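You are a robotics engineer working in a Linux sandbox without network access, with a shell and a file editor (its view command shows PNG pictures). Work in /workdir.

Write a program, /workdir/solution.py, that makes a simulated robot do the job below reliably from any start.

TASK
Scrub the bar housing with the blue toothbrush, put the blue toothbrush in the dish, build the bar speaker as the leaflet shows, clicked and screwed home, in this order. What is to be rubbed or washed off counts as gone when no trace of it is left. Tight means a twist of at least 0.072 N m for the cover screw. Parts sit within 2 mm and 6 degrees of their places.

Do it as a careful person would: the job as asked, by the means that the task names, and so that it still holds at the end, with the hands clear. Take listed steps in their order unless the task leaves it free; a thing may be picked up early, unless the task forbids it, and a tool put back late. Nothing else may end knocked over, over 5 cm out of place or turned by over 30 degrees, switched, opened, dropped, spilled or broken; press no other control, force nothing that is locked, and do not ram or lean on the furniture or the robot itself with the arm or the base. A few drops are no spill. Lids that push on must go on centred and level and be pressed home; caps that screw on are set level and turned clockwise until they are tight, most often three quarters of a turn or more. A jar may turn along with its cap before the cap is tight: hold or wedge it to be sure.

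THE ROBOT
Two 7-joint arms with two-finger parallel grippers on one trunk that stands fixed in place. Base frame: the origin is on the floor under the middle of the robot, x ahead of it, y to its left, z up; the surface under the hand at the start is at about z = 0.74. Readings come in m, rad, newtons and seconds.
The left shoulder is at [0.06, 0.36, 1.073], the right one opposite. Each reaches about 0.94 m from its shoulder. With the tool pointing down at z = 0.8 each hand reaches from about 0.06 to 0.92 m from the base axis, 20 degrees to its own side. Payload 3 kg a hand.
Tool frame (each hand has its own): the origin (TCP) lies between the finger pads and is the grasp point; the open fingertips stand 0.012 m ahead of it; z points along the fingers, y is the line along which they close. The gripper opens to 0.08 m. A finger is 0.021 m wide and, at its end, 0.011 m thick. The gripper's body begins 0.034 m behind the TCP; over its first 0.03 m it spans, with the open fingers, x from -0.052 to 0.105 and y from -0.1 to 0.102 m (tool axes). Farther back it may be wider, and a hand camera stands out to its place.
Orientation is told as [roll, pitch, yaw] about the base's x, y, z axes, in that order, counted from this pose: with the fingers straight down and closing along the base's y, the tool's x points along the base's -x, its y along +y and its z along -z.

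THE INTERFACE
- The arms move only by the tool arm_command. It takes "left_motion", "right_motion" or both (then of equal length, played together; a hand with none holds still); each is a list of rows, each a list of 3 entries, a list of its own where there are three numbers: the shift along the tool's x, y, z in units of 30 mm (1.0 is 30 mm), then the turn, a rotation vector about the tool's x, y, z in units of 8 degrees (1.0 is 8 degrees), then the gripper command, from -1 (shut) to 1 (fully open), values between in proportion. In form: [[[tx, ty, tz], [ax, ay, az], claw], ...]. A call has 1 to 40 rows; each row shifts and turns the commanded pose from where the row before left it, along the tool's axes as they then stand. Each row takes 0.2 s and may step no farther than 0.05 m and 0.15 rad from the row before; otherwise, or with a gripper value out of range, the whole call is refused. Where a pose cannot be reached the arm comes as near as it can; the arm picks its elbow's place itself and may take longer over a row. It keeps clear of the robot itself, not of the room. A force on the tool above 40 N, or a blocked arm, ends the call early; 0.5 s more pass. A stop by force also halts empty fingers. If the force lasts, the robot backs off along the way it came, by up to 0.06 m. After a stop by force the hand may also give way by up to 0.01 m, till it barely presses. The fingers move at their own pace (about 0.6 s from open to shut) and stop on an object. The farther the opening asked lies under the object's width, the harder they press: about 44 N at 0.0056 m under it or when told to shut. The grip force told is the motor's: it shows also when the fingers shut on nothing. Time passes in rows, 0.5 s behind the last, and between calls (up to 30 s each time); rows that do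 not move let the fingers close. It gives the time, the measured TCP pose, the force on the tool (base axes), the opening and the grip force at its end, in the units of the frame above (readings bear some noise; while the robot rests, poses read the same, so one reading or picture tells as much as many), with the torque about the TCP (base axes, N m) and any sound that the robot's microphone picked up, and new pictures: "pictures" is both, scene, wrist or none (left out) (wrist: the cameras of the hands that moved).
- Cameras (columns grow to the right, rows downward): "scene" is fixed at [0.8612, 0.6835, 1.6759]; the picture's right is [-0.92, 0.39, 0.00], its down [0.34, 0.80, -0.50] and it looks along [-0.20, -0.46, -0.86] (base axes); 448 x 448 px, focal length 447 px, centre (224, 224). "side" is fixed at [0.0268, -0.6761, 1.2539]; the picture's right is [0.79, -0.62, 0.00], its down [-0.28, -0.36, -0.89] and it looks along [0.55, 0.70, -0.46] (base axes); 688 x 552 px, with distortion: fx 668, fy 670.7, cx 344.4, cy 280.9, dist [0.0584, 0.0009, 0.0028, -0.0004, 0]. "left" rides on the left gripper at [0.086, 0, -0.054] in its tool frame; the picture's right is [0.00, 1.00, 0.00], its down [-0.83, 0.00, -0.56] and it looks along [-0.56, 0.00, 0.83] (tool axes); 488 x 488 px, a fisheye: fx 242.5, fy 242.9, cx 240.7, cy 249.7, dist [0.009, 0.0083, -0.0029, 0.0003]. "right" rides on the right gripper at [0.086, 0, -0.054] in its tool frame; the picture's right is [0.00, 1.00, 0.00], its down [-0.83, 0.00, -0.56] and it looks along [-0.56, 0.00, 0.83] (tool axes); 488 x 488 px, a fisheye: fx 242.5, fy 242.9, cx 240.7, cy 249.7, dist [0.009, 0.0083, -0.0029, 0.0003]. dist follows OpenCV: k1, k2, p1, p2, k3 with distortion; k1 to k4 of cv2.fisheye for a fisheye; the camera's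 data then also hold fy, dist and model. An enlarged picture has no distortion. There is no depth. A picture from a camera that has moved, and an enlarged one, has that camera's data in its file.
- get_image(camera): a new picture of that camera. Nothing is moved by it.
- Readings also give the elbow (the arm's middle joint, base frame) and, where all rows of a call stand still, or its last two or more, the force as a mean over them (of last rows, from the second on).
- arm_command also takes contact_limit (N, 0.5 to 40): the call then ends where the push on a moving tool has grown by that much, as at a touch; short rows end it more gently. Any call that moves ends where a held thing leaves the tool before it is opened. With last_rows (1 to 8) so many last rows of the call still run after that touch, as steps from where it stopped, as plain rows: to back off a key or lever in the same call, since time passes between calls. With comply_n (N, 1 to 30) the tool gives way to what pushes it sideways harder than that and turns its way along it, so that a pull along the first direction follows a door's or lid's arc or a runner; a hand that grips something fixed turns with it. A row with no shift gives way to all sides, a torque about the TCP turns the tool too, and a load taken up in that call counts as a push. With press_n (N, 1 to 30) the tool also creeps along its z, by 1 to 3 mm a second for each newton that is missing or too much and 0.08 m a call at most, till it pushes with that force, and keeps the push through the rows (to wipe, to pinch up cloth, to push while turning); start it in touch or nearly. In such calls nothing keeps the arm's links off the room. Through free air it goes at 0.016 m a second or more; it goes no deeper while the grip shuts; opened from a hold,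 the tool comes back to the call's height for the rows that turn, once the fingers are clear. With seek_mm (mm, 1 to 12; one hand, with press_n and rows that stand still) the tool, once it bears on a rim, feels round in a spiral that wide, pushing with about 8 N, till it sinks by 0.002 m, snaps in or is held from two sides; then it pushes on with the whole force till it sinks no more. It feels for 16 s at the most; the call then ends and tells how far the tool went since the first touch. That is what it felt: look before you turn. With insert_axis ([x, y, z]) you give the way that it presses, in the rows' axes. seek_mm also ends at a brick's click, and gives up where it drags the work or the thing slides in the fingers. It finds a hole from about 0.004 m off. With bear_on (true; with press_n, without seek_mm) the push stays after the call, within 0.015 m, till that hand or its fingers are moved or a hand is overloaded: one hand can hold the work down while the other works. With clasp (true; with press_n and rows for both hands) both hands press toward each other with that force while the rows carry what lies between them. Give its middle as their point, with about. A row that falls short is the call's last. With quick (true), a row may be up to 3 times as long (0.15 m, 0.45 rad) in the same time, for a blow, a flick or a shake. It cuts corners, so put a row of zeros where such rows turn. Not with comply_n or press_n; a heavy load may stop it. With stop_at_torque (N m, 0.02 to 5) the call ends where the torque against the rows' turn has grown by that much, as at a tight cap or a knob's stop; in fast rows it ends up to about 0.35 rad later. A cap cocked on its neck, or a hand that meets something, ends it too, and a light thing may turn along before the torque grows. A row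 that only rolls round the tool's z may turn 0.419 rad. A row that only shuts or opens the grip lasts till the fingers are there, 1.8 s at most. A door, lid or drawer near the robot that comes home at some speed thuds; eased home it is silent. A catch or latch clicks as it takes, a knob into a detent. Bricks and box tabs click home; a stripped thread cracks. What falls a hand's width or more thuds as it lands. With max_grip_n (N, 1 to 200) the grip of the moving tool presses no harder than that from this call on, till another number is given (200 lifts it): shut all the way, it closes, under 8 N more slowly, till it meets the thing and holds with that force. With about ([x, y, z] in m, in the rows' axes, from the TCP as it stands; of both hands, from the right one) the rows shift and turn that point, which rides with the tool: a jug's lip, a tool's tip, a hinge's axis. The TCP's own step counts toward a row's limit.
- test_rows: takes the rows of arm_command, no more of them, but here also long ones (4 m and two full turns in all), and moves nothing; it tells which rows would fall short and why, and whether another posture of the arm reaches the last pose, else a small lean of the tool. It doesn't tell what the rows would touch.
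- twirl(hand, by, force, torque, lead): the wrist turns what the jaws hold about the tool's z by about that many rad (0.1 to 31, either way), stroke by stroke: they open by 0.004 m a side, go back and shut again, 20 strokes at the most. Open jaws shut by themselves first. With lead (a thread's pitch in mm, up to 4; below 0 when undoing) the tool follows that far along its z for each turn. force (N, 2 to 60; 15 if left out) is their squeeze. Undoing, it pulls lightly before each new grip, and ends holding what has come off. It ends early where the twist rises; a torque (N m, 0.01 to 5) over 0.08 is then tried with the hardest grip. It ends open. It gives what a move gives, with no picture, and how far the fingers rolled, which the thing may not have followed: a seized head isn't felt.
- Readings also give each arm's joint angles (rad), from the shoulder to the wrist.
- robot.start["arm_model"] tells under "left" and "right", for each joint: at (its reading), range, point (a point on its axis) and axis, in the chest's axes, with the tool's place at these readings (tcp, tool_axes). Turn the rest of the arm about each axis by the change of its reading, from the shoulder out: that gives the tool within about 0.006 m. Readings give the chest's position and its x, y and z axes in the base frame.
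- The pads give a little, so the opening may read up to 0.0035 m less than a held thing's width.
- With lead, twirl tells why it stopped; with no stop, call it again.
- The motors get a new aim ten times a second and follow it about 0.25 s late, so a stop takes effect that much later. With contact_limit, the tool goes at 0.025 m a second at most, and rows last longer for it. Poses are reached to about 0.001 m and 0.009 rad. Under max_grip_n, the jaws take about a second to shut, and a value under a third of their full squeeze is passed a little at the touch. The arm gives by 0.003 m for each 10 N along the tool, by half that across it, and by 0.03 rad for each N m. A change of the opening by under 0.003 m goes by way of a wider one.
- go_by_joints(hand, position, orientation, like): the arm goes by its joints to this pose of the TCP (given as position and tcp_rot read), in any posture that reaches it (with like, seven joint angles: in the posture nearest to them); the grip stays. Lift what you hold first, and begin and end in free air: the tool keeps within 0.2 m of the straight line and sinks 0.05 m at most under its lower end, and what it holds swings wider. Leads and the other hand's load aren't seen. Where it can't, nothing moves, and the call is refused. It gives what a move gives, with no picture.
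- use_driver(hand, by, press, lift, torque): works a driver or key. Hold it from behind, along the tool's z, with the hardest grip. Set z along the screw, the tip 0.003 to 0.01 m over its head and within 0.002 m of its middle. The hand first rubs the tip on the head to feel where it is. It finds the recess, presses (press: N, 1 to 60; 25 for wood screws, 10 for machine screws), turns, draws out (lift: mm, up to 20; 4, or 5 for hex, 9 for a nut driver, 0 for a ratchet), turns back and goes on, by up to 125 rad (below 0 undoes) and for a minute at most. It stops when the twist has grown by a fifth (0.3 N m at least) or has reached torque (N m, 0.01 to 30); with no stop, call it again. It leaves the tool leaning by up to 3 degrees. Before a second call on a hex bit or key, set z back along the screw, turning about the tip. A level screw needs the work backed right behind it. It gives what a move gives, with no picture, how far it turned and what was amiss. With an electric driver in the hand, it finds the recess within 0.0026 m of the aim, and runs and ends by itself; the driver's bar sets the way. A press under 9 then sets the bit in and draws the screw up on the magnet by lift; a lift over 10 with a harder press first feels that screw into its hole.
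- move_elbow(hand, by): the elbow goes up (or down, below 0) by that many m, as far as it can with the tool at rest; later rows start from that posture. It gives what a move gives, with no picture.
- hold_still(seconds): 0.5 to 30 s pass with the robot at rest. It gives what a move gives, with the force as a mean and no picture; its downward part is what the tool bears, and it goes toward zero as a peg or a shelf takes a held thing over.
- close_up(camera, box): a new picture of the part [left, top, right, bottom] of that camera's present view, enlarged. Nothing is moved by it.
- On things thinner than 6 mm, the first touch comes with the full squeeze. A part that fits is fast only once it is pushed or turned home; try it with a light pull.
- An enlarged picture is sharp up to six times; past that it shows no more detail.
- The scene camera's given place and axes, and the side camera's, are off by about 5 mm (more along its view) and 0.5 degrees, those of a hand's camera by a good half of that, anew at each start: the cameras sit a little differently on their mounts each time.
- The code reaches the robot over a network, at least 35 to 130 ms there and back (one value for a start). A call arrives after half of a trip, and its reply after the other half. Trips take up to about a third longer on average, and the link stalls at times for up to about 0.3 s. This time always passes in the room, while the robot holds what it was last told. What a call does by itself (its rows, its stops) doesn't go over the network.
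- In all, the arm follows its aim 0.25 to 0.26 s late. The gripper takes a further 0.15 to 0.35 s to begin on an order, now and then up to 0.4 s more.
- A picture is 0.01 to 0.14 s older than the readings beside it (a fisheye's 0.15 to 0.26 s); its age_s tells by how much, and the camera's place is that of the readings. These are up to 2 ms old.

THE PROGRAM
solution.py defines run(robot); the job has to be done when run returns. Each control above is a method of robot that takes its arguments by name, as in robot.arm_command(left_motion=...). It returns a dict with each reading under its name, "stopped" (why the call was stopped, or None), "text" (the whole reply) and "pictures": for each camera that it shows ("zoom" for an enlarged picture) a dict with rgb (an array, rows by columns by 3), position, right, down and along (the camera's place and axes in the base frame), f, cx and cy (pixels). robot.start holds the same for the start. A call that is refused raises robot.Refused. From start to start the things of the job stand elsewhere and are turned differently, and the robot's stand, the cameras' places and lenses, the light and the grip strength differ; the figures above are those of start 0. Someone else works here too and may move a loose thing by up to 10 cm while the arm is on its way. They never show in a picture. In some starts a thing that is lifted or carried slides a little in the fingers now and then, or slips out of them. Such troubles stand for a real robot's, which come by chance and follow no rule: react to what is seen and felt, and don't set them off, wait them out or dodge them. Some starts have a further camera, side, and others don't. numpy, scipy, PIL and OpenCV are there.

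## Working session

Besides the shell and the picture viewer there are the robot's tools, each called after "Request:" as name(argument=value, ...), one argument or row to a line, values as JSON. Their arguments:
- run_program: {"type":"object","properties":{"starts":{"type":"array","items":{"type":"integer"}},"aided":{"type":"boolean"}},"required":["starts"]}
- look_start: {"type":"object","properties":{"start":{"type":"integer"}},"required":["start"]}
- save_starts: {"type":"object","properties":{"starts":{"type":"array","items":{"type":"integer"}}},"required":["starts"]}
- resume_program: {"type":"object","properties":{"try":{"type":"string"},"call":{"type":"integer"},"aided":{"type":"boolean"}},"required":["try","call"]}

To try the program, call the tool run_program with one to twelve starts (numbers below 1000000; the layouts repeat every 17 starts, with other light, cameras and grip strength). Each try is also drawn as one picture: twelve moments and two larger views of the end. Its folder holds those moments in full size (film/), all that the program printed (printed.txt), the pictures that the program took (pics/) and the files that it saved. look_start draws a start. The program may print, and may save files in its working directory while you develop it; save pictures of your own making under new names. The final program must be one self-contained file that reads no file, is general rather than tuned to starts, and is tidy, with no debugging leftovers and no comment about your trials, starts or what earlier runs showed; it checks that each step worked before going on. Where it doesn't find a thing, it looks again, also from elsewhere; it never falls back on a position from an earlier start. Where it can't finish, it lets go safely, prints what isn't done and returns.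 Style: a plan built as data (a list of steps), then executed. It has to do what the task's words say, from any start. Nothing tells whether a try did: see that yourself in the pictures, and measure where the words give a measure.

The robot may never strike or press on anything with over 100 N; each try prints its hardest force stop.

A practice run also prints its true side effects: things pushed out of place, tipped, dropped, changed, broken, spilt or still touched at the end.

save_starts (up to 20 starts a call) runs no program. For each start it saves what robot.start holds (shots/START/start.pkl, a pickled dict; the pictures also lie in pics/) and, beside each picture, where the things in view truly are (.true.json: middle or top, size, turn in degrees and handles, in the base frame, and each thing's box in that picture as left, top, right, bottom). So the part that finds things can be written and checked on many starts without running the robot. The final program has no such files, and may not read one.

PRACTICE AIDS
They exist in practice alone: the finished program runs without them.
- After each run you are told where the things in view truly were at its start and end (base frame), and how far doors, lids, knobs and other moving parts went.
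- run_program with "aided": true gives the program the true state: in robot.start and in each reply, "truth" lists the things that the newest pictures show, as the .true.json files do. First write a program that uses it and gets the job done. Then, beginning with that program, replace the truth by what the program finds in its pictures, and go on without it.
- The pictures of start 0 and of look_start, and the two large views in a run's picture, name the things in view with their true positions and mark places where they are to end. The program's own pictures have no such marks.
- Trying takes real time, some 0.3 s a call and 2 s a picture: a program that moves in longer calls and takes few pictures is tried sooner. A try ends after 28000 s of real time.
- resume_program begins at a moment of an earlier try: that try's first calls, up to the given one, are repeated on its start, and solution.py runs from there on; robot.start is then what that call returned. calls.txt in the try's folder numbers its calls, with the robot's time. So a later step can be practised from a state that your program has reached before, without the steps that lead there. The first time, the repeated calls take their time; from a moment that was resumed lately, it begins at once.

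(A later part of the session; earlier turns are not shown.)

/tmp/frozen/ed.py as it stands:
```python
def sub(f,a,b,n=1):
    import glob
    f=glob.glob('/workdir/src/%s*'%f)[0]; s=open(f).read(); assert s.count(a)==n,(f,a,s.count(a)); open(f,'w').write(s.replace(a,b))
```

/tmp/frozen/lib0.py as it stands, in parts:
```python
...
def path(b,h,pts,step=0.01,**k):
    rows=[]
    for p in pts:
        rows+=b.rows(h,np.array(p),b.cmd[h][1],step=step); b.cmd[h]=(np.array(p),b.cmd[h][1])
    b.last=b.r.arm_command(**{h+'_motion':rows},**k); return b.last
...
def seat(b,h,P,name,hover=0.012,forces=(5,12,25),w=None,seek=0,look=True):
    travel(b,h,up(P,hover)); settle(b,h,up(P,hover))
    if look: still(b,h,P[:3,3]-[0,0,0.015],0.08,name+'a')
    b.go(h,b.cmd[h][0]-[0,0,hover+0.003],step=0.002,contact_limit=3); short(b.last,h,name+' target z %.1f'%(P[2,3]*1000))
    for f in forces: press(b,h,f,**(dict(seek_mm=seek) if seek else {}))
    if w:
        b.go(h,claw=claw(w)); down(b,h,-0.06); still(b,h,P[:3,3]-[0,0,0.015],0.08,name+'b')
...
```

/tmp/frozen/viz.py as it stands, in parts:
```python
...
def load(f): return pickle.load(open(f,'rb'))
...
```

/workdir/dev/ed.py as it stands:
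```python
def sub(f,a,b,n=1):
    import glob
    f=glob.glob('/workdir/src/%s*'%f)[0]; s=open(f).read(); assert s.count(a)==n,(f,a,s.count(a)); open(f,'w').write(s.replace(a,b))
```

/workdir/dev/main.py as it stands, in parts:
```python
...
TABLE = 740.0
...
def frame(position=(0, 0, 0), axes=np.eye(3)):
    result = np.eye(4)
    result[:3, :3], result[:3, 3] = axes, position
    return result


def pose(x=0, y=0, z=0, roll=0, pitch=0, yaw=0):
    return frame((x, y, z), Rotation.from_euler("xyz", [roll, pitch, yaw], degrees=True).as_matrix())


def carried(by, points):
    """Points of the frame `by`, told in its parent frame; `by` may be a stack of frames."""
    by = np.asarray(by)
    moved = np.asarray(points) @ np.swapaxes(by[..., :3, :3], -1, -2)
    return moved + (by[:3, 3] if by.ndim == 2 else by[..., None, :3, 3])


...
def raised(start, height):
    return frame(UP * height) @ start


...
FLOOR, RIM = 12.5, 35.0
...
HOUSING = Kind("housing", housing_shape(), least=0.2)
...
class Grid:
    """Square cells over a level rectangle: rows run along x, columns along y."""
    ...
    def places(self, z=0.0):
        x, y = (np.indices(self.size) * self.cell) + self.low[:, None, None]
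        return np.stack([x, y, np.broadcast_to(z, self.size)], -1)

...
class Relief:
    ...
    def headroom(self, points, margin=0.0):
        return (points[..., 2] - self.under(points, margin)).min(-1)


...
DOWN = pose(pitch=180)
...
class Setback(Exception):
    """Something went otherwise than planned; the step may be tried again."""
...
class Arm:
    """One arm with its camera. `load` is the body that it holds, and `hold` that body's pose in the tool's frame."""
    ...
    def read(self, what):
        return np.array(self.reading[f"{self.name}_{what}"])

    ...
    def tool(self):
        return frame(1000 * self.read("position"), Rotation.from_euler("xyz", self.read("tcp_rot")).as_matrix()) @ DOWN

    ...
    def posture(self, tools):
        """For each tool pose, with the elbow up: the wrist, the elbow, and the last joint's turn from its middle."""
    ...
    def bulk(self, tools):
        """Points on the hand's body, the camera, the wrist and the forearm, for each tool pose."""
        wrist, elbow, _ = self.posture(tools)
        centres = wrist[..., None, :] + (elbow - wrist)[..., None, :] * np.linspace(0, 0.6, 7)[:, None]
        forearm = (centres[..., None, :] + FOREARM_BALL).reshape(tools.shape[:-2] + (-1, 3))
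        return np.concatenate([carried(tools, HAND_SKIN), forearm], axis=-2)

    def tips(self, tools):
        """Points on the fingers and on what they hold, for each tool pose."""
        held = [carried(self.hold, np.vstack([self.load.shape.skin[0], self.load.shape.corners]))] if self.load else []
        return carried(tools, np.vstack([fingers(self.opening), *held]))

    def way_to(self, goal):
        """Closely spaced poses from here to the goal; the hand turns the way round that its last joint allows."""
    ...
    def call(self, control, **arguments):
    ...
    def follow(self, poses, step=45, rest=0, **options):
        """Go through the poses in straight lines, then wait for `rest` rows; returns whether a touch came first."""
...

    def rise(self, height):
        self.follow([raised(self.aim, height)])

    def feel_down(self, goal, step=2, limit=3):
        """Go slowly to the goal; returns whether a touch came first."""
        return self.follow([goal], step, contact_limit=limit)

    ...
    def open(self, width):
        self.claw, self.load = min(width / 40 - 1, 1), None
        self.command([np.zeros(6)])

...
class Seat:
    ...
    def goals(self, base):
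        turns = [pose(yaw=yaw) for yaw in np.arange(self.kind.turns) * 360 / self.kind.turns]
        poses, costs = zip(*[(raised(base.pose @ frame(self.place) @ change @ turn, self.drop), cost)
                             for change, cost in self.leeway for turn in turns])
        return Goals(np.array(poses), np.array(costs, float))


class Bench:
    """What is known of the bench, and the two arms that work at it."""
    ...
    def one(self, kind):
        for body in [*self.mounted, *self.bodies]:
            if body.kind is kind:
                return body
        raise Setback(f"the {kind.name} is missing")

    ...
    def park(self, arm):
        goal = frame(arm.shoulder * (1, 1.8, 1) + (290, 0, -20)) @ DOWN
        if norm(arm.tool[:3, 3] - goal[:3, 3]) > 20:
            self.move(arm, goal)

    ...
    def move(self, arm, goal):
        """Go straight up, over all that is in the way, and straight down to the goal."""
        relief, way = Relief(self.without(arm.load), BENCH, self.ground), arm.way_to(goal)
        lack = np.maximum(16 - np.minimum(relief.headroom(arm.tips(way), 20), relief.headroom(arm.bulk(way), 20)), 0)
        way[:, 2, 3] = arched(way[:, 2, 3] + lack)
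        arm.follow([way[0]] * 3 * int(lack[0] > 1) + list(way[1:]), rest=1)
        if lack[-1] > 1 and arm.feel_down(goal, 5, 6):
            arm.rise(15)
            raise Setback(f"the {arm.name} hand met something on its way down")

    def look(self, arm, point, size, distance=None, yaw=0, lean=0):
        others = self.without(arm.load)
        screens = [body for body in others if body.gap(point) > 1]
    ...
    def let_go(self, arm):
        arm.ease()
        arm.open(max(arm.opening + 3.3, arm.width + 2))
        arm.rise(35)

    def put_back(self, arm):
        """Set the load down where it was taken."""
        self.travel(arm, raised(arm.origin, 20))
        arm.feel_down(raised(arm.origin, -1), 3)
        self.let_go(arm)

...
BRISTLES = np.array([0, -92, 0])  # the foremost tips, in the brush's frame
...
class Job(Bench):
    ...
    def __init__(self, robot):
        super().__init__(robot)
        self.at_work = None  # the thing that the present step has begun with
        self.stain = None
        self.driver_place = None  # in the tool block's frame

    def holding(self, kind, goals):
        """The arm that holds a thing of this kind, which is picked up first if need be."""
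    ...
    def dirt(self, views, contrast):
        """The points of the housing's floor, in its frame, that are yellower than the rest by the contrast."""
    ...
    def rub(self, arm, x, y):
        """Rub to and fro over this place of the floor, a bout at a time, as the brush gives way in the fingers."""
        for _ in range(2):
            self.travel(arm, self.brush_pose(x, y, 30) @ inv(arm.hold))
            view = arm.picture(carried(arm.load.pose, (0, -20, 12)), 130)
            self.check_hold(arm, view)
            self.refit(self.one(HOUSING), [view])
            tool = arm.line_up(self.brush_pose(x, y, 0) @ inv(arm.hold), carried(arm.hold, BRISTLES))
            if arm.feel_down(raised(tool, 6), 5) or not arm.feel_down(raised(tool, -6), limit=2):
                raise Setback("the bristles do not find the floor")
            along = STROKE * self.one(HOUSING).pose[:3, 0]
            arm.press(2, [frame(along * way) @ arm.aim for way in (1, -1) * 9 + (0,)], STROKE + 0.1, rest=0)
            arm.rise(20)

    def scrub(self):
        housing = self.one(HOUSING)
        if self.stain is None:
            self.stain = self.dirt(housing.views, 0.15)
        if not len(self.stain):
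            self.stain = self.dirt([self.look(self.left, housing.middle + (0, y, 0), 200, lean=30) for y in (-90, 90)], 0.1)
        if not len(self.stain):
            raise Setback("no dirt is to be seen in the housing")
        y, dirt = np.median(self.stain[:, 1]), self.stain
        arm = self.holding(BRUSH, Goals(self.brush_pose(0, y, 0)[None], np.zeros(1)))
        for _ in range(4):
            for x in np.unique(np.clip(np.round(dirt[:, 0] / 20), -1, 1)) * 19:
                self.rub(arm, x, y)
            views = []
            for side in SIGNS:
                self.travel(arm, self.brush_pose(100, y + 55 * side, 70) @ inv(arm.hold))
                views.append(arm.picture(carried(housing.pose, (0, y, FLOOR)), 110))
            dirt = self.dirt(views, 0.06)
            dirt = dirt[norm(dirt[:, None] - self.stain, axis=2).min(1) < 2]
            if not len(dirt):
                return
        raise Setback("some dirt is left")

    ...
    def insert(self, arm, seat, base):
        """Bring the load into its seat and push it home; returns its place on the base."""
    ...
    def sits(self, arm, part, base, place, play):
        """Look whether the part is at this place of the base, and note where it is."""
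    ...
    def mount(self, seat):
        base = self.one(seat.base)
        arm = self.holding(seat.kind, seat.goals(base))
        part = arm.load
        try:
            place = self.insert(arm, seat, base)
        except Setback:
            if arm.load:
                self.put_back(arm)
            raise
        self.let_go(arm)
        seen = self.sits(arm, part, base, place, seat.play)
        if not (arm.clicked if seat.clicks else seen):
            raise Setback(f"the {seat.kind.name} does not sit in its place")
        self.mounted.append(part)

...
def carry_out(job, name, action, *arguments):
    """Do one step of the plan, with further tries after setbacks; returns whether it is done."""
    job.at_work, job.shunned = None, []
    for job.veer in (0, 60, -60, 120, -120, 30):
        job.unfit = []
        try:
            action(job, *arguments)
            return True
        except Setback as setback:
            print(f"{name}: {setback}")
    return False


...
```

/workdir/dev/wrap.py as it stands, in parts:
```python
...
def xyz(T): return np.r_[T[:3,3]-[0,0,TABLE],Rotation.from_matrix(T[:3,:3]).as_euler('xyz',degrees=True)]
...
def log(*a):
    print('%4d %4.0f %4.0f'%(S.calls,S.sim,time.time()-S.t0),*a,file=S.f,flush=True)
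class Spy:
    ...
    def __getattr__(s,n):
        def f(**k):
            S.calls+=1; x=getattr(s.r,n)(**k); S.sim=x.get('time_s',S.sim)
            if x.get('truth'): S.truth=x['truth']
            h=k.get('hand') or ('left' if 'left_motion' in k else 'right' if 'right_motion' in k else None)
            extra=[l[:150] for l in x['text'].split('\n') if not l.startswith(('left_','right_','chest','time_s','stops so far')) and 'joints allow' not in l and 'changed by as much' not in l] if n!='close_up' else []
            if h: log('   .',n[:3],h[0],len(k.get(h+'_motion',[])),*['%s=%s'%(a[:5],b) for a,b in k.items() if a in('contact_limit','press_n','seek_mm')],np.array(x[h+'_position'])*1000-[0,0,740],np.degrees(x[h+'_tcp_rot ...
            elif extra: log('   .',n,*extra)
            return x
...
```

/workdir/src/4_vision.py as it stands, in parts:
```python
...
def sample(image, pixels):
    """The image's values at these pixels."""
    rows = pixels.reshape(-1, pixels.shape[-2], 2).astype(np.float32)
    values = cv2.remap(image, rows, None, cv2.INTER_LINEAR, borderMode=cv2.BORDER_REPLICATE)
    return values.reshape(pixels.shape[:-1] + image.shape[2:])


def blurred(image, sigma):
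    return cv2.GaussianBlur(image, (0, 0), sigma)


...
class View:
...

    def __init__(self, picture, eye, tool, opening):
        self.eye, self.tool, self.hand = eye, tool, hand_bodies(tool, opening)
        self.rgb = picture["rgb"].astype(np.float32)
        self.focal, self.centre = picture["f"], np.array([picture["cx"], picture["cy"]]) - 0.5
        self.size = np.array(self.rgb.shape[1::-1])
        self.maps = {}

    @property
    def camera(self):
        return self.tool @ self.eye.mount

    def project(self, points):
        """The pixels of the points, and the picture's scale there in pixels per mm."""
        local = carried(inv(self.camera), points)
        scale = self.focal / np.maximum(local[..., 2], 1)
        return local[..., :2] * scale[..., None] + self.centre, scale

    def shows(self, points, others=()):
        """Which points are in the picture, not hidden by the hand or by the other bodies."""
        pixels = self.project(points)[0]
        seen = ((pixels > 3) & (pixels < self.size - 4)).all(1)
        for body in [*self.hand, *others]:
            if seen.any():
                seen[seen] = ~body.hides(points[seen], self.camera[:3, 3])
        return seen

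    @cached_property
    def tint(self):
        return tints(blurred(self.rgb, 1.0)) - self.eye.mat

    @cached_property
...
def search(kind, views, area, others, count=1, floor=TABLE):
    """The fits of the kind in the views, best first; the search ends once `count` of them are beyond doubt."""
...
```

View /tmp/a.png

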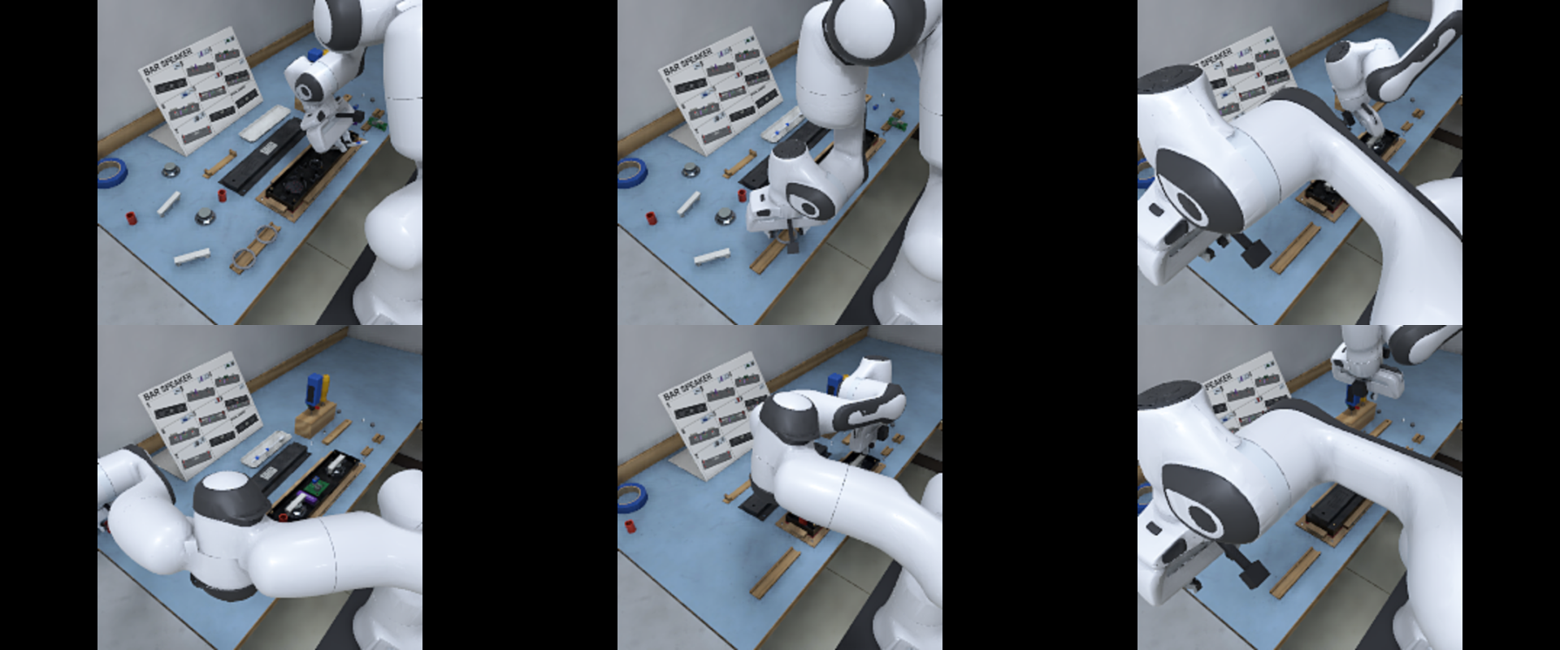

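```bash
cd /workdir; python3 - <<'P'
import re,pickle,numpy as np
W=[]
for l in open('runs/047_start18/log.txt'):
    m=re.search(r'\. arm l (\d+) .*?\[([^\]]*)\] \[([^\]]*)\]',l)
    if m and 258<int(l.split()[0])<660 and int(m[1])>=7 and 'conta' not in l and 'press' not in l:
        W.append(np.r_[np.fromstring(m[2],sep=' '),np.fromstring(m[3],sep=' ')])
print(len(W)); pickle.dump(W,open('/tmp/W.pkl','wb'))
P
cat > solution.py <<'P'
import sys; sys.path.insert(0,'/workdir/dev')
import wrap; from wrap import *
def run(robot):
    W=pickle.load(open('/tmp/W.pkl','rb')); b=Bench(robot); a=b.left; f=open('log.txt','w')
    def note(t):
        w,e,tw=a.posture(a.tool); print(t,'%.0f'%a.reading['time_s'],xyz(a.tool@DOWN).round(0),'q',np.degrees(a.read('joint angles')).round(0),'elbow',(a.read('elbow')*1000-e).round(0),'tw %.0f'%tw,file=f,flush=True)
    b.park(b.right); n=0
    for w in W[:60]:
        g=pose(w[0],w[1],max(w[2]+740+40,900),*w[3:])@DOWN
        if w[1]<-0 and w[0]>450: g[2,3]+=100
        try: a.follow(list(a.way_to(g)[1:]),rest=0)
        except Setback as e: print(e,a.reading['text'][-200:],file=f)
        note('go')
        q=a.read('joint angles')
        if abs(q[2])>0.9:
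            n+=1
            if n%2: a.call('move_elbow',hand='left',by=0.3); note('ELBOW'); print([l for l in a.reading['text'].split('\n') if not l.startswith(('left_','right_','chest','time_s'))],file=f)
            else:
                like=[q[0]+q[2],q[1],0,q[3],0,q[5],q[6]]
                a.call('go_by_joints',hand='left',position=list(a.read('position')),orientation=list(a.read('tcp_rot')),like=like); note('JOINTS'); print([l for l in a.reading['text'].split('\n') if not l.startswith(('left_','right_','chest','time_s'))],file=f)
            a.aim=a.tool
P
```

```text
43
```

Request:
run_program(
  starts=[18],
)

```text
start 18: the program ran to its end; ended at 153 s after 44 calls; force stops 0; side effects: none; picture: runs/048_start18/film.png
truly, at the start (base frame, m): blue toothbrush middle [0.66, 0.229, 0.758], turned -90.0 degrees; bar housing middle [0.415, 0.07, 0.764], turned -90.0 degrees; bar dish top [0.675, -0.015, 0.744], turned -90.0 degrees; bar cover middle [0.57, 0.107, 0.754], turned -88.0 degrees; driver gasket middle [0.38, 0.464, 0.752], turned -95.0 degrees; bar driver middle [0.55, 0.426, 0.753], turned 97.0 degrees; bass tube middle [0.558, 0.347, 0.755], turned -127.0 degrees; driver gasket middle [0.38, 0.374, 0.752], turned -85.0 degrees; bar driver middle [0.762, 0.361, 0.753], turned 6.0 degrees; bass tube middle [0.695, 0.556, 0.755], turned -91.0 degrees; bar battery middle [0.434, -0.24, 0.749], turned 22.0 degrees; main board middle [0.354, -0.262, 0.755], turned -170.0 degrees; driver clamp middle [0.655, 0.458, 0.751], turned -80.0 degrees; rubber foot middle [0.436, -0.399, 0.747], turned -37.0 degrees; driver clamp middle [0.481, 0.538, 0.751], turned -124.0 degrees; rubber foot middle [0.592, -0.409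, 0.747], turned 82.0 degrees
truly, at the end (base frame, m): blue toothbrush middle [0.66, 0.229, 0.758], turned -90.0 degrees; bar housing middle [0.415, 0.07, 0.764], turned -90.0 degrees; bar dish top [0.675, -0.015, 0.744], turned -90.0 degrees; bar cover middle [0.57, 0.107, 0.754], turned -88.0 degrees; driver gasket middle [0.38, 0.464, 0.752], turned -95.0 degrees; bar driver middle [0.55, 0.426, 0.753], turned 97.0 degrees; bass tube middle [0.558, 0.347, 0.755], turned -127.0 degrees; driver gasket middle [0.38, 0.374, 0.752], turned -85.0 degrees; bar driver middle [0.762, 0.361, 0.753], turned 6.0 degrees; bass tube middle [0.695, 0.556, 0.755], turned -91.0 degrees; bar battery middle [0.434, -0.24, 0.749], turned 22.0 degrees; main board middle [0.354, -0.262, 0.755], turned -170.0 degrees; driver clamp middle [0.655, 0.458, 0.751], turned -80.0 degrees; rubber foot middle [0.436, -0.399, 0.747], turned -37.0 degrees; driver clamp middle [0.481, 0.538, 0.751], turned -124.0 degrees; rubber foot middle [0.592, -0.409, 0.747], turned 82.0 degrees
```

```bash
cd /workdir; tr -s ' ' < runs/048*/log.txt | cut -c1-200
```

```text
go 8 [355. 649. 352. 0. 0. -0.] q [-14. -28. -28. 140. -14. 66. -33.] elbow [-53. 54. -9.] tw 0
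go 14 [663. 6. 160. -1. 8. -90.] q [ 27. 40. 6. 84. -11. 62. -53.] elbow [ 6. 12. -3.] tw -11
go 19 [350. 646. 354. -0. -0. -0.] q [-14. -29. -28. 141. -14. 66. -33.] elbow [-53. 57. -12.] tw -0
go 23 [434. 464. 158. -1. 24. -0.] q [ -1. 3. -13. 141. -5. 59. -10.] elbow [-1. -1. 2.] tw 34
go 26 [383. 465. 160. -0. 0. -45.] q [ -2. -17. -19. 167. -11. 31. -55.] elbow [-9. 30. -2.] tw -18
go 28 [414. 185. 160. 0. -1. -90.] q [ 28. -7. -2. 157. 1. 30. -64.] elbow [-3. 4. -2.] tw -19
go 30 [415. 132. 160. 0. 24. -89.] q [ 31. 3. 8. 141. -24. 53. -33.] elbow [-0. -0. -2.] tw 7
go 34 [439. 373. 160. 0. 24. 0.] q [ 10. 1. -12. 143. -1. 60. -1.] elbow [ 3. -4. -1.] tw 44
go 37 [381. 373. 160. 0. 0. -45.] q [ 12. -21. -17. 170. -12. 30. -39.] elbow [-4. 33. -2.] tw -2
go 41 [415. -49. 159. 0. -0. -90.] q [ 42. 14. 7. 129. -3. 37. -39.] elbow [ 8. 8. -2.] tw 3
go 43 [ 415. -104. 160. 0. 25. -90.] q [ 52. 30. 5. 101. -17. 72. -25.] elbow [ 8. 6. -1.] tw 16
go 49 [345. 646. 354. 0. -0. 0.] q [ 5. -38. -44. 141. -27. 70. -22.] elbow [-95. 119. -33.] tw 0
go 52 [605. 426. 160. 0. 24. 0.] q [ 24. 30. -34. 106. 13. 73. -16.] elbow [ 7. -70. -11.] tw 40
go 55 [420. 189. 162. 0. 0. -30.] q [ 44. -7. -19. 156. -5. 31. -1.] elbow [ 6. 15. -2.] tw 41
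go 56 [462. 160. 159. -0. 24. -30.] q [ 44. 12. -18. 129. 3. 64. -5.] elbow [-10. -16. -5.] tw 42
go 60 [776. 417. 158. 0. 24. 75.] q [ 8. 52. -29. 69. 44. 80. 48.] elbow [ 13. -56. -13.] tw 105
go 64 [764. 360. 161. 0. 0. -54.] q [ 16. 40. -19. 89. 15. 54. -62.] elbow [ -3. -43. -5.] tw -9
go 67 [ 418. -51. 159. -0. 0. -150.] q [ 42. 14. 7. 128. -3. 38. -98.] elbow [ 6. 6. -3.] tw -56
go 69 [ 366. -78. 162. -0. 24. -149.] q [ 58. 14. 3. 128. -37. 45. -61.] elbow [7. 3. 2.] tw -24
go 74 [348. 649. 357. 0. 0. 0.] q [ 4. -36. -43. 140. -25. 70. -24.] elbow [-87. 109. -31.] tw 0
go 77 [541. 537. 160. 0. 24. 0.] q [ 18. 25. -38. 116. 8. 67. -25.] elbow [ 23. -67. -7.] tw 30
go 79 [479. 540. 159. 0. 0. 56.] q [ 27. 3. -50. 146. 4. 32. 30.] elbow [ 4. -13. -0.] tw 78
go 84 [415. 191. 161. 0. 0. -90.] q [ 63. -10. -40. 157. -13. 31. -55.] elbow [17. 33. -4.] tw -19
go 86 [414. 131. 160. 0. 25. -90.] q [ 68. 4. -29. 141. -21. 53. -36.] elbow [-6. -9. -2.] tw 7
go 89 [713. 454. 160. 0. 24. -0.] q [ 18. 54. -39. 71. 25. 89. -21.] elbow [ 11. -77. -25.] tw 38
go 94 [654. 462. 161. 0. 1. -80.] q [ 19. 25. -29. 115. 17. 44. -100.] elbow [ 6. -59. -9.] tw -44
go 97 [414. -48. 159. 0. 1. -91.] q [ 61. 14. -12. 129. 3. 39. -44.] elbow [-12. -8. -2.] tw 4
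go 99 [416. -83. 159. -0. 7. -90.] q [ 63. 20. -12. 119. -0. 47. -38.] elbow [-14. -11. 1.] tw 10
go 105 [354. 649. 351. -0. 0. -1.] q [ 13. -40. -50. 139. -30. 72. -20.] elbow [-103. 135. -43.] tw -0
go 108 [612. 344. 160. -0. 24. -0.] q [ 34. 32. -36. 105. 18. 75. -11.] elbow [ -4. -77. -16.] tw 46
go 112 [556. 348. 160. -0. -0. -45.] q [ 35. 9. -33. 138. 9. 35. -51.] elbow [ -2. -28. -0.] tw 0
go 114 [413. 251. 161. 0. -1. -91.] q [ 43. -13. -28. 162. -11. 30. -66.] elbow [10. 33. -4.] tw -29
go 115 [416. 193. 160. 0. 24. -91.] q [ 46. -2. -14. 148. -28. 50. -38.] elbow [0. 3. 0.] tw 1
go 118 [772. 555. 161. -0. 8. 0.] q [ 0. 54. -25. 64. 19. 74. -23.] elbow [ 10. -44. -8.] tw 31
go 121 [710. 612. 160. 0. 24. 75.] q [ -7. 52. -30. 69. 39. 85. 34.] elbow [ 27. -50. -16.] tw 91
go 123 [792. 558. 160. 0. -0. -0.] q [ 1. 52. -25. 69. 22. 64. -25.] elbow [ 12. -49. -11.] tw 29
go 128 [ 411. -109. 159. 0. 0. -90.] q [ 52. 20. 1. 119. -1. 41. -36.] elbow [ 1. -0. -0.] tw 8
go 133 [790. 556. 160. -0. 0. -0.] q [ 2. 52. -26. 69. 22. 64. -25.] elbow [ 14. -50. -10.] tw 30
go 136 [807. 502. 160. -0. 24. -75.] q [ 9. 56. -25. 63. -4. 67. -79.] elbow [ 4. -41. -9.] tw -30
go 140 [ 416. -109. 160. 0. 0. -90.] q [ 56. 20. -3. 119. 1. 41. -37.] elbow [-2. -1. -2.] tw 8
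go 145 [788. 557. 161. 0. 0. -61.] q [ -2. 50. -19. 71. 17. 62. -83.] elbow [ 10. -38. -7.] tw -31
go 150 [767. 604. 159. 0. 24. 120.] q [ -1. 52. -33. 75. 55. 68. 71.] elbow [ 30. -65. -18.] tw 131
go 153 [792. 557. 160. 0. -0. 30.] q [ 5. 54. -32. 69. 28. 65. 3.] elbow [ 14. -61. -16.] tw 60
```

```bash
cd /workdir; sed -i 's/abs(q\[2\])>0.9/abs(q[2])>0.3/; s/W\[:60\]/W[:22]/' solution.py
```

```text
(no output)
```

Request:
run_program(
  starts=[18],
)

```text
start 18: the program ran to its end; ended at 92 s after 36 calls; force stops 0; side effects: none; picture: runs/049_start18/film.png
truly, at the start (base frame, m): blue toothbrush middle [0.66, 0.229, 0.758], turned -90.0 degrees; bar housing middle [0.415, 0.07, 0.764], turned -90.0 degrees; bar dish top [0.675, -0.015, 0.744], turned -90.0 degrees; bar cover middle [0.57, 0.107, 0.754], turned -88.0 degrees; driver gasket middle [0.38, 0.464, 0.752], turned -95.0 degrees; bar driver middle [0.55, 0.426, 0.753], turned 97.0 degrees; bass tube middle [0.558, 0.347, 0.755], turned -127.0 degrees; driver gasket middle [0.38, 0.374, 0.752], turned -85.0 degrees; bar driver middle [0.762, 0.361, 0.753], turned 6.0 degrees; bass tube middle [0.695, 0.556, 0.755], turned -91.0 degrees; bar battery middle [0.434, -0.24, 0.749], turned 22.0 degrees; main board middle [0.354, -0.262, 0.755], turned -170.0 degrees; driver clamp middle [0.655, 0.458, 0.751], turned -80.0 degrees; rubber foot middle [0.436, -0.399, 0.747], turned -37.0 degrees; driver clamp middle [0.481, 0.538, 0.751], turned -124.0 degrees; rubber foot middle [0.592, -0.409, 0.747], turned 82.0 degrees
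truly, at the end (base frame, m): blue toothbrush middle [0.66, 0.229, 0.758], turned -90.0 degrees; bar housing middle [0.415, 0.07, 0.764], turned -90.0 degrees; bar dish top [0.675, -0.015, 0.744], turned -90.0 degrees; bar cover middle [0.57, 0.107, 0.754], turned -88.0 degrees; driver gasket middle [0.38, 0.464, 0.752], turned -95.0 degrees; bar driver middle [0.55, 0.426, 0.753], turned 97.0 degrees; bass tube middle [0.558, 0.347, 0.755], turned -127.0 degrees; driver gasket middle [0.38, 0.374, 0.752], turned -85.0 degrees; bar driver middle [0.762, 0.361, 0.753], turned 6.0 degrees; bass tube middle [0.695, 0.556, 0.755], turned -91.0 degrees; bar battery middle [0.434, -0.24, 0.749], turned 22.0 degrees; main board middle [0.354, -0.262, 0.755], turned -170.0 degrees; driver clamp middle [0.655, 0.458, 0.751], turned -80.0 degrees; rubber foot middle [0.436, -0.399, 0.747], turned -37.0 degrees; driver clamp middle [0.481, 0.538, 0.751], turned -124.0 degrees; rubber foot middle [0.592, -0.409, 0.747], turned 82.0 degrees
```

```bash
cd /workdir; tr -s ' ' < runs/049*/log.txt | cut -c1-250
```

```text
go 8 [353. 649. 352. -0. 0. -0.] q [-14. -28. -28. 140. -14. 66. -33.] elbow [-50. 56. -8.] tw 0
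ELBOW 9 [354. 649. 352. 0. 0. -0.] q [-23. -26. -19. 141. -10. 65. -37.] elbow [-33. 37. -5.] tw 0
['left hand out of reach, approached as far as the arm can: row 1']
go 14 [663. 5. 160. -2. 8. -90.] q [ 21. 41. 14. 83. -17. 63. -49.] elbow [18. 30. -5.] tw -11
go 18 [350. 648. 354. -1. -0. -0.] q [-23. -27. -20. 141. -9. 65. -37.] elbow [-36. 36. -2.] tw -1
JOINTS 20 [350. 648. 355. -1. -0. -0.] q [-40. -25. -4. 141. -2. 65. -44.] elbow [-8. 7. -1.] tw -0
[]
go 22 [436. 462. 160. -1. 24. -0.] q [-28. 3. 15. 141. -6. 60. -9.] elbow [-3. 6. -2.] tw 34
go 26 [382. 464. 160. 0. -0. -45.] q [-26. -17. 9. 167. 6. 30. -67.] elbow [ 0. -18. -2.] tw -18
go 28 [415. 184. 161. 0. -1. -90.] q [ 2. -8. 25. 157. 8. 30. -70.] elbow [ -9. -17. -1.] tw -20
ELBOW 29 [415. 185. 161. 0. -1. -90.] q [ 2. -8. 25. 157. 9. 30. -70.] elbow [ -9. -17. -1.] tw -20
['left hand out of reach, approached as far as the arm can: row 1']
go 31 [415. 132. 160. 0. 24. -90.] q [ 3. 4. 36. 141. -26. 54. -32.] elbow [10. 13. -1.] tw 7
JOINTS 33 [414. 132. 160. 1. 24. -90.] q [ 50. 3. -12. 141. -23. 53. -34.] elbow [-4. -5. -0.] tw 7
[]
go 36 [438. 374. 160. -0. 24. 0.] q [ 28. 1. -30. 143. 0. 60. -2.] elbow [-3. -2. 0.] tw 44
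ELBOW 37 [438. 374. 160. -0. 24. 0.] q [ 28. 1. -30. 143. 0. 60. -2.] elbow [-3. -2. 0.] tw 44
['left hand out of reach, approached as far as the arm can: row 1']
go 40 [381. 374. 160. -0. 0. -45.] q [ 25. -23. -34. 169. -24. 32. -32.] elbow [-4. 67. -6.] tw -3
JOINTS 42 [380. 374. 160. 0. 0. -45.] q [ 1. -20. -4. 170. -3. 30. -46.] elbow [-0. 6. 2.] tw -3
[]
go 45 [415. -51. 160. -0. -1. -91.] q [ 30. 14. 19. 129. -7. 38. -37.] elbow [22. 16. -1.] tw 3
ELBOW 46 [416. -50. 161. -0. -1. -90.] q [ 30. 14. 19. 129. -6. 38. -37.] elbow [22. 16. -1.] tw 3
['left hand out of reach, approached as far as the arm can: row 1']
go 48 [ 415. -104. 160. 0. 25. -90.] q [ 43. 30. 15. 100. -22. 73. -22.] elbow [26. 15. -6.] tw 16
go 53 [345. 646. 354. 0. -0. 0.] q [ -8. -32. -33. 141. -19. 67. -29.] elbow [-68. 78. -15.] tw 0
JOINTS 55 [345. 646. 354. 0. 0. 0.] q [-33. -27. -11. 142. -6. 64. -40.] elbow [-21. 22. -4.] tw 0
[]
go 58 [607. 427. 162. -0. 24. 1.] q [-14. 26. 8. 106. -6. 72. -2.] elbow [-4. 17. -2.] tw 40
go 61 [421. 188. 162. 1. -0. -30.] q [ 1. -8. 26. 156. 5. 31. -8.] elbow [-10. -18. -3.] tw 41
ELBOW 62 [421. 189. 162. 0. 0. -30.] q [ 1. -8. 26. 156. 6. 31. -8.] elbow [-11. -15. 0.] tw 41
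['left hand out of reach, approached as far as the arm can: row 1']
go 63 [462. 160. 159. -0. 24. -30.] q [ 1. 13. 26. 128. -7. 65. 2.] elbow [13. 27. -3.] tw 42
JOINTS 64 [462. 160. 159. -0. 25. -30.] q [ 23. 12. 3. 128. -2. 65. -2.] elbow [3. 2. 0.] tw 42
[]
go 68 [775. 419. 159. 0. 24. 75.] q [ -2. 49. -13. 71. 32. 75. 52.] elbow [ 6. -28. -6.] tw 105
go 72 [764. 361. 161. 0. -0. -54.] q [ -1. 38. 1. 89. -1. 53. -54.] elbow [ 0. 1. -1.] tw -9
go 75 [ 420. -53. 161. 0. 0. -149.] q [ 21. 16. 28. 127. -12. 39. -92.] elbow [28. 26. -2.] tw -55
ELBOW 76 [ 420. -53. 161. 0. 0. -149.] q [ 21. 16. 28. 127. -12. 39. -92.] elbow [31. 28. -4.] tw -55
['left hand out of reach, approached as far as the arm can: row 1']
go 78 [ 366. -79. 161. -0. 24. -149.] q [ 38. 15. 22. 127. -43. 48. -57.] elbow [29. 16. -2.] tw -24
JOINTS 80 [ 366. -78. 161. -0. 24. -149.] q [ 77. 14. -17. 129. -31. 42. -65.] elbow [-14. -6. 1.] tw -24
[]
go 85 [348. 647. 358. -0. 0. 0.] q [ 16. -44. -51. 139. -34. 76. -16.] elbow [-111. 159. -59.] tw 0
ELBOW 86 [348. 646. 358. -0. 0. 0.] q [-23. -27. -19. 141. -10. 66. -36.] elbow [-36. 39. -5.] tw 1
['left hand out of reach, approached as far as the arm can: row 1']
go 89 [540. 538. 160. 0. 24. 0.] q [-12. 20. -7. 116. -5. 67. -15.] elbow [ 3. -9. 2.] tw 30
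go 92 [478. 541. 158. -0. -0. 56.] q [-11. 2. -13. 146. 1. 32. 32.] elbow [-0. 0. 1.] tw 78
```

```bash
cd /workdir; cat > /tmp/d1.py <<'P'
import sys; sys.path.insert(0,'/workdir/dev')
from wrap import *
import vt
rows=[]
for run,ns,H in [('047_start17',(19,29,30,37,45,53),(515,70)),('047_start18',(19,29,37,46,47,47),(415,70)),('047_start21',(19,30,31,31,31,31),(415,20))]:
    ims=[]
    for n in ns:
        v=pickle.load(open('/workdir/runs/%s/v/v%03d.pkl'%(run,n),'rb'))
        g=Grid((-44,-90),(44,-20),0.33); P=g.places(TABLE+12.7)+(*H,0)
        t=sample(blurred(v.tint,1.5),v.project(P)[0]); y=t[...,0]-t[...,1]; y=y-np.quantile(y,.3)
        print(run,n,'cell %.3f'%y[(np.abs(g.places()[...,0])<8)&(np.abs(g.places()[...,1]+57)<4)].mean())
        ims.append(cv2.applyColorMap(np.clip(y*700+60,0,255).astype(np.uint8),cv2.COLORMAP_TURBO))
    rows.append(np.hstack(ims))
cv2.imwrite('/tmp/a.png',np.vstack(rows))
P
python3 /tmp/d1.py;  W=120 dev/lgm 047_start18 1 1 | grep "conta=2\|press" | cut -d' ' -f2,9-16 | head -30
```

```text
047_start17 19 cell 0.347
047_start17 29 cell 0.208
047_start17 30 cell 0.257
047_start17 37 cell 0.211
047_start17 45 cell 0.184
047_start17 53 cell 0.102
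047_start18 19 cell 0.348
047_start18 29 cell 0.236
047_start18 37 cell 0.189
047_start18 46 cell 0.006
047_start18 47 cell 0.012
047_start18 47 cell 0.012
047_start21 19 cell 0.342
047_start21 30 cell 0.240
047_start21 31 cell 0.267
047_start21 31 cell 0.267
047_start21 31 cell 0.267
047_start21 31 cell 0.267
79 conta=2 [314.3 19.6 94.1] [ 0. 32.9 -0.1]
80 press=2 [313.5 20. 92.3] [ 0. 33.1 -0.2]
88 conta=2 [314.7 18.9 94.3] [-0.5 34.5 -0.1] F
89 press=2 [314.4 19.4 92.1] [-0.4 34.9 0. ]
97 conta=2 [334. 19.3 94.7] [-0.4 36.6 -0.1] F
98 press=2 [334. 18.6 92.3] [-0.4 36.4 -0.2] F
106 conta=2 [333.4 19.6 95.2] [-0.4 38.1 -0.1] F
107 press=2 [333. 20.4 93.5] [-0.3 38.2 0. ]
115 conta=2 [352.6 18.8 95.5] [-0.6 39.6 -0.1] F
116 press=2 [351.3 18.6 94.2] [-0.6 39.4 -0.2] F
124 conta=2 [353. 20.3 95.3] [-1.2 40.2 -0.3] F
125 press=2 [353.1 19.7 94.8] [-1.2 40.4 -0.2] F
139 conta=2 [315.8 19.4 95.5] [-1. 40.8 -0.3] F
140 press=2 [315.1 19.5 94.5] [-0.9 40.6 -0.2] F
148 conta=2 [315. 19.6 95.9] [-0.9 41.6 -0.1] F
149 press=2 [314.9 18.6 95.3] [-0.9 41.6 -0.2] F
157 conta=2 [333.1 18.6 95.1] [-1.4 41.3 -0.1] F
158 press=2 [332.6 18.2 95. ] [-1.3 41.8 0.
166 conta=2 [334.9 19.8 95.2] [-1.3 41.9 -0.5] F
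167 press=2 [334. 19.9 94.3] [-1.3 41.8 -0.5] F
175 conta=2 [353.7 18.8 96.3] [-1.5 43. -0.2] F
176 press=2 [353.9 18.8 95.1] [-1.6 42.9 -0.3] F
184 conta=2 [353.7 19.6 95.4] [-1.6 42.9 -0.7] F
185 press=2 [352.9 20.1 94.9] [-1.5 43. -0.6] F
205 conta=2 [314.9 18. 95.7] [-1.4 43.4 0.2] F
206 press=2 [314.6 18.2 95.2] [-1.4 43.3 0.1] F
214 conta=2 [315.2 19.7 96.2] [-1.8 43.8 -0.6] F
215 press=2 [315. 20.5 95.7] [-1.8 43.8 -0.6] F
223 conta=2 [333.7 17.4 96.1] [-1.3 44.1 0.2] F
224 press=2 [333.4 16.6 95.2] [-1.2 43.9 0.2] F
```

View /tmp/a.png

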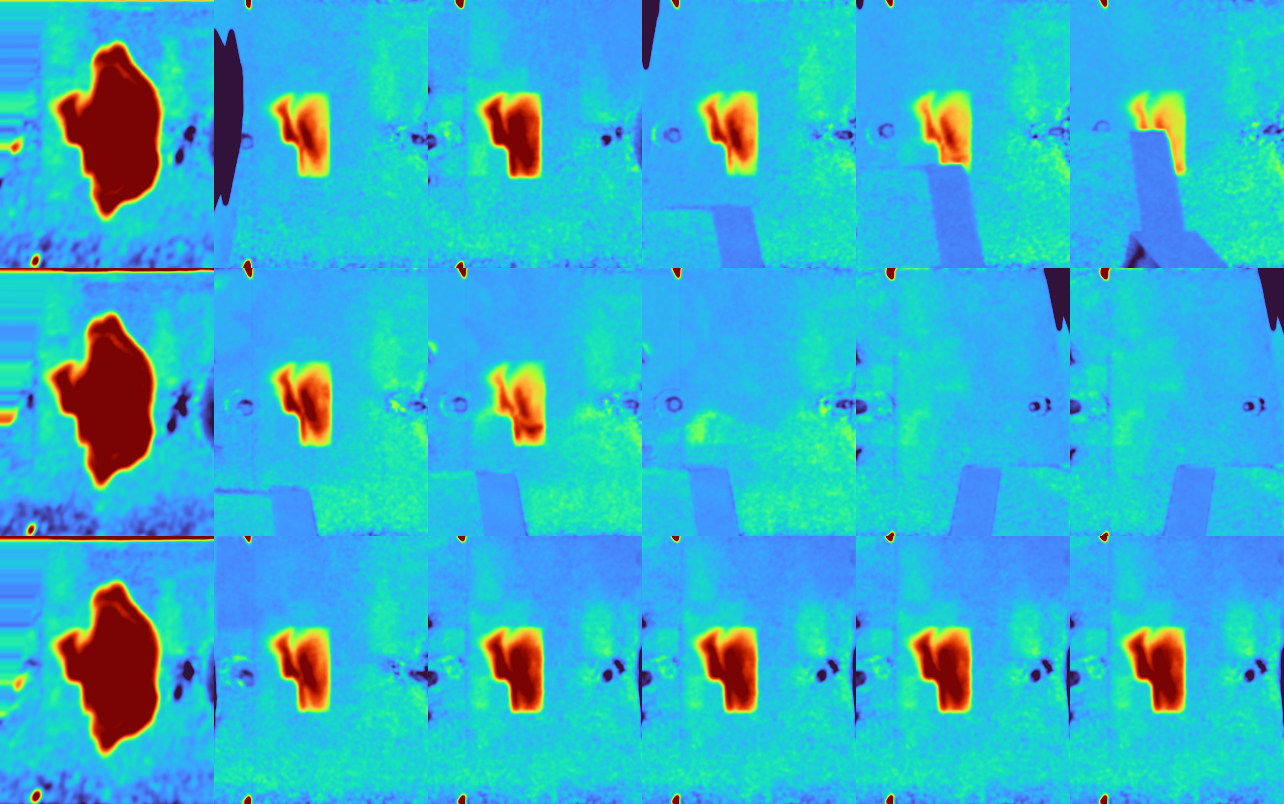

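```bash
cd /workdir; W=150 dev/lgm 038 1 1 | grep "dirt\|press\|fit tooth" | head -24;  W=150 dev/lgm 047_start18 1 1 | grep "press" | tail -5; W=150 dev/lgm 047_start17 1 1 | grep "press" | awk '{print $9}' | tr '\n' ' '
```

```text
 61 123 187 dirt 1321 [-29. -72. 12.7] [ 27. -36. 12.7]
 68 168 220 fit toothbrush [760.2 228.6 9.6 0.4 -0. -0.1] d [ 0. 0.3 2.6 0.2 -0. 0. ] e0.80 c0.94 o0.95 n1445 v021 v022
 72 172 226 fit toothbrush [760. 228.6 9.4 0.2 0. -0.1] d [-0.1 -0. -0.1 -0.1 0. 0. ] e0.74 c0.94 o0.95 n2195 v021 v022 v023
 82 191 245 fit toothbrush [760.2 229. 9.7 0.2 -0.1 -0.1] d [-0. 0.5 2.7 0.1 -0.1 0. ] e0.80 c0.95 o0.95 n1390 v024 v025
 86 196 251 fit toothbrush [760.2 229.1 9.8 0.2 -0.1 -0.1] d [ 0. 0.2 0.1 -0. -0.1 -0. ] e0.79 c0.95 o0.95 n2105 v024 v025 v026
 100 215 269 fit toothbrush [422.5 17.2 98.2 36.7 -0. 89.8] d [ 0.1 -0. 0. -0. -0.3 -0.1] e0.69 c0.63 o1.00 n560 v027
 109 233 290 . arm l 36 press=2 [414.7 17.2 89.9] [-0.4 25.3 -0.4] F [-0.3 0. 1. ] o12.0 
 114 238 297 fit toothbrush [426.5 18. 98. 31.3 -0.3 90.1] d [ 3.4 0. 0.1 0.1 -5.6 -0.1] e0.71 c0.57 o0.85 n550 v028
 123 256 318 . arm l 36 press=2 [413.4 18.9 95.5] [-0.3 30.8 0.1] F [-0.9 0.9 2.4] o11.9 
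 128 260 325 fit toothbrush [442.8 16.1 98. 35. 0.1 89.7] d [ 1. -0. 0.3 -0. -1.9 -0. ] e0.71 c0.62 o1.00 n510 v029
 138 280 346 . arm l 36 press=2 [431.9 17.5 95.9] [-0.2 32.5 -0.1] F [-1.1 -0.2 2.7] o11.9 
 143 284 352 fit toothbrush [442. 17.1 98.8 35.6 -0.1 89.8] d [ 0.6 -0. 0.2 -0. -1.3 -0.1] e0.73 c0.55 o1.00 n490 v030
 152 303 372 . arm l 36 press=2 [433.2 17.4 94. ] [ 0.1 34.2 0. ] F [-2.2 0.3 2.5] o11.9 
 157 308 378 fit toothbrush [463.2 17.6 98.2 34.3 -0.2 89.9] d [ 1.4 0. 0.4 0. -2.6 0. ] e0.71 c0.60 o1.00 n480 v031
 166 326 397 . arm l 36 press=2 [453.3 17.4 93.1] [ 0. 36.4 0.1] F [-0.7 0.9 1.1] o11.9 
 171 330 403 fit toothbrush [463.6 18. 98.3 34.1 -0.2 90.3] d [ 1.5 0. 0.4 0. -2.7 -0. ] e0.75 c0.61 o1.00 n440 v032
 178 346 421 . arm l 36 press=2 [452.5 16.9 93.4] [ 0.1 39.2 0.4] F [-1.4 0.2 3.5] o11.9 
 185 354 433 dirt 0
 215 443 876 . arm l 36 press=2 [315. 20.5 95.7] [-1.8 43.8 -0.6] F [-0.2 -0.2 -0.3] o11.7 
 224 460 904 . arm l 36 press=2 [333.4 16.6 95.2] [-1.2 43.9 0.2] F [-1.2 -0.6 2.7] o11.7 
 233 477 932 . arm l 36 press=2 [334.6 19. 95.4] [-1.7 44.3 -0.6] F [-1.7 -0.4 3.5] o11.7 
 242 494 955 . arm l 36 press=2 [352.8 19.8 95.6] [-2.1 44.4 -0.9] F [-1.5 0.5 2.3] o11.7 
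 251 511 980 . arm l 36 press=2 [355. 19.7 95.9] [-1.3 45.2 0.2] F [-1.8 1.7 3.6] o11.7 
[414.6 [415.6 [434.8 [434.2 [453.5 [452.7 [415.2 [414.4 [433.6 [432.9 [452.2 [452.7 [416.4 [414.9 [432.6 [433.1 [452.6 [452.3 [414.9 [414.8 [433.6 [433.1 [452.8 [452.3 [413.9 
```

```bash
cd /workdir; cat > /tmp/e2.py <<'P'
import sys; sys.path.insert(0,'/workdir/dev')
from ed import sub
sub('1','import re\n','import re\nfrom contextlib import suppress\n')
sub('5','''    def rise(self, height):
''','''    @property
    def sagging(self):
        """Whether the upper arm has rolled so far that the elbow leaves its place on top."""
        return abs(self.read("joint angles")[2]) > 0.45

    def straighten(self):
        """Bring the elbow back on top; the tool needs some free air around it."""
        like, aim = self.read("joint angles"), self.aim
        like[:3] = (like[0] + like[2] + np.pi) % (2 * np.pi) - np.pi, like[1] * np.cos(like[2]), 0
        with suppress(self.robot.Refused):
            self.reading = self.robot.go_by_joints(hand=self.name, position=list(self.read("position")),
                                                   orientation=list(self.read("tcp_rot")), like=list(like))
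        self.aim = self.tool

    def rise(self, height):
'''.replace('like, aim = self.read("joint angles"), self.aim','like = self.read("joint angles")'))
sub('7','goal = frame(arm.shoulder * (1, 1.8, 1) + (290, 0, -20)) @ DOWN','goal = frame(arm.shoulder * (1, 1.7, 1) + (450, 0, -20)) @ DOWN')
sub('7','''            raise Setback(f"the {arm.name} hand met something on its way down")
''','''            raise Setback(f"the {arm.name} hand met something on its way down")
        if arm.sagging and min(relief.headroom(points, 40) for points in (arm.tips(goal), arm.bulk(goal))) > 40:
            arm.straighten()
''')
sub('8','''            if arm.feel_down(raised(tool, 6), 5) or not arm.feel_down(raised(tool, -6), limit=2):
                raise Setback("the bristles do not find the floor")
''','''            if arm.feel_down(raised(tool, 13), 5) or not arm.feel_down(raised(tool, -13), limit=2):
                raise Setback("the bristles do not find the floor")
            holds = [pose(z=8, pitch=pitch) @ pose(z=-8) @ arm.hold for pitch in np.arange(-10, 10, 0.25)]
            arm.hold = min(holds, key=lambda hold: abs(carried(arm.tool @ hold, BRISTLES)[2] - TABLE - FLOOR))
''')
sub('8','''            for x in np.unique(np.clip(np.round(dirt[:, 0] / 20), -1, 1)) * 19:
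                self.rub(arm, x, y)
''','''            bands = np.clip(np.round(dirt[:, 0] / 20), -1, 1) * 19
            for x, track in product(np.unique(bands), np.quantile(dirt[:, 1], (0.28, 0.72))):
                self.rub(arm, x, np.clip(track, y - 11, y + 11))
''')
sub('8','''        base = self.one(seat.base)
        arm = self.holding(seat.kind, seat.goals(base))
        part = arm.load
        try:
            place = self.insert(arm, seat, base)
        except Setback:
            if arm.load:
                self.put_back(arm)
            raise
        self.let_go(arm)
        seen = self.sits(arm, part, base, place, seat.play)
''','''        base = self.one(seat.base)
        if not self.unchecked:
            arm = self.holding(seat.kind, seat.goals(base))
            try:
                self.unchecked = arm, arm.load, self.insert(arm, seat, base)
            except Setback:
                if arm.load:
                    self.put_back(arm)
                raise
        arm, part, place = self.unchecked
        if arm.load:
            self.let_go(arm)
        seen, self.unchecked = self.sits(arm, part, base, place, seat.play), None
''')
sub('8','''        self.stain = None
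''','''        self.unchecked = None  # the arm, the part and the place of an insertion that is yet to be looked at
        self.stain = None
''')
sub('8','job.at_work, job.shunned = None, []','job.at_work, job.unchecked, job.shunned = None, None, []')
P
python3 /tmp/e2.py
python3 - <<'P'
s=open('/workdir/dev/wrap.py').read()
s=s.replace("""'o%.1f'%(x[h+'_opening']*1000),""","""'o%.1f'%(x[h+'_opening']*1000),'q%.0f,%.0f,%.0f'%tuple(np.degrees(x[h+'_joint angles'][:3])),""")
open('/workdir/dev/wrap.py','w').write(s)
P
dev/go "go_on=True"
python3 - <<'P'
import sys; sys.path.insert(0,'/workdir/dev')
from wrap import *
job=pickle.load(open('/workdir/runs/047_start18/s01.pkl','rb'))[0]
print(np.quantile(job.dirt(job.one(HOUSING).views,0.15)[:,1],(0.28,.5,.72)))
P
```

```text
[-57. -51. -46.]
```

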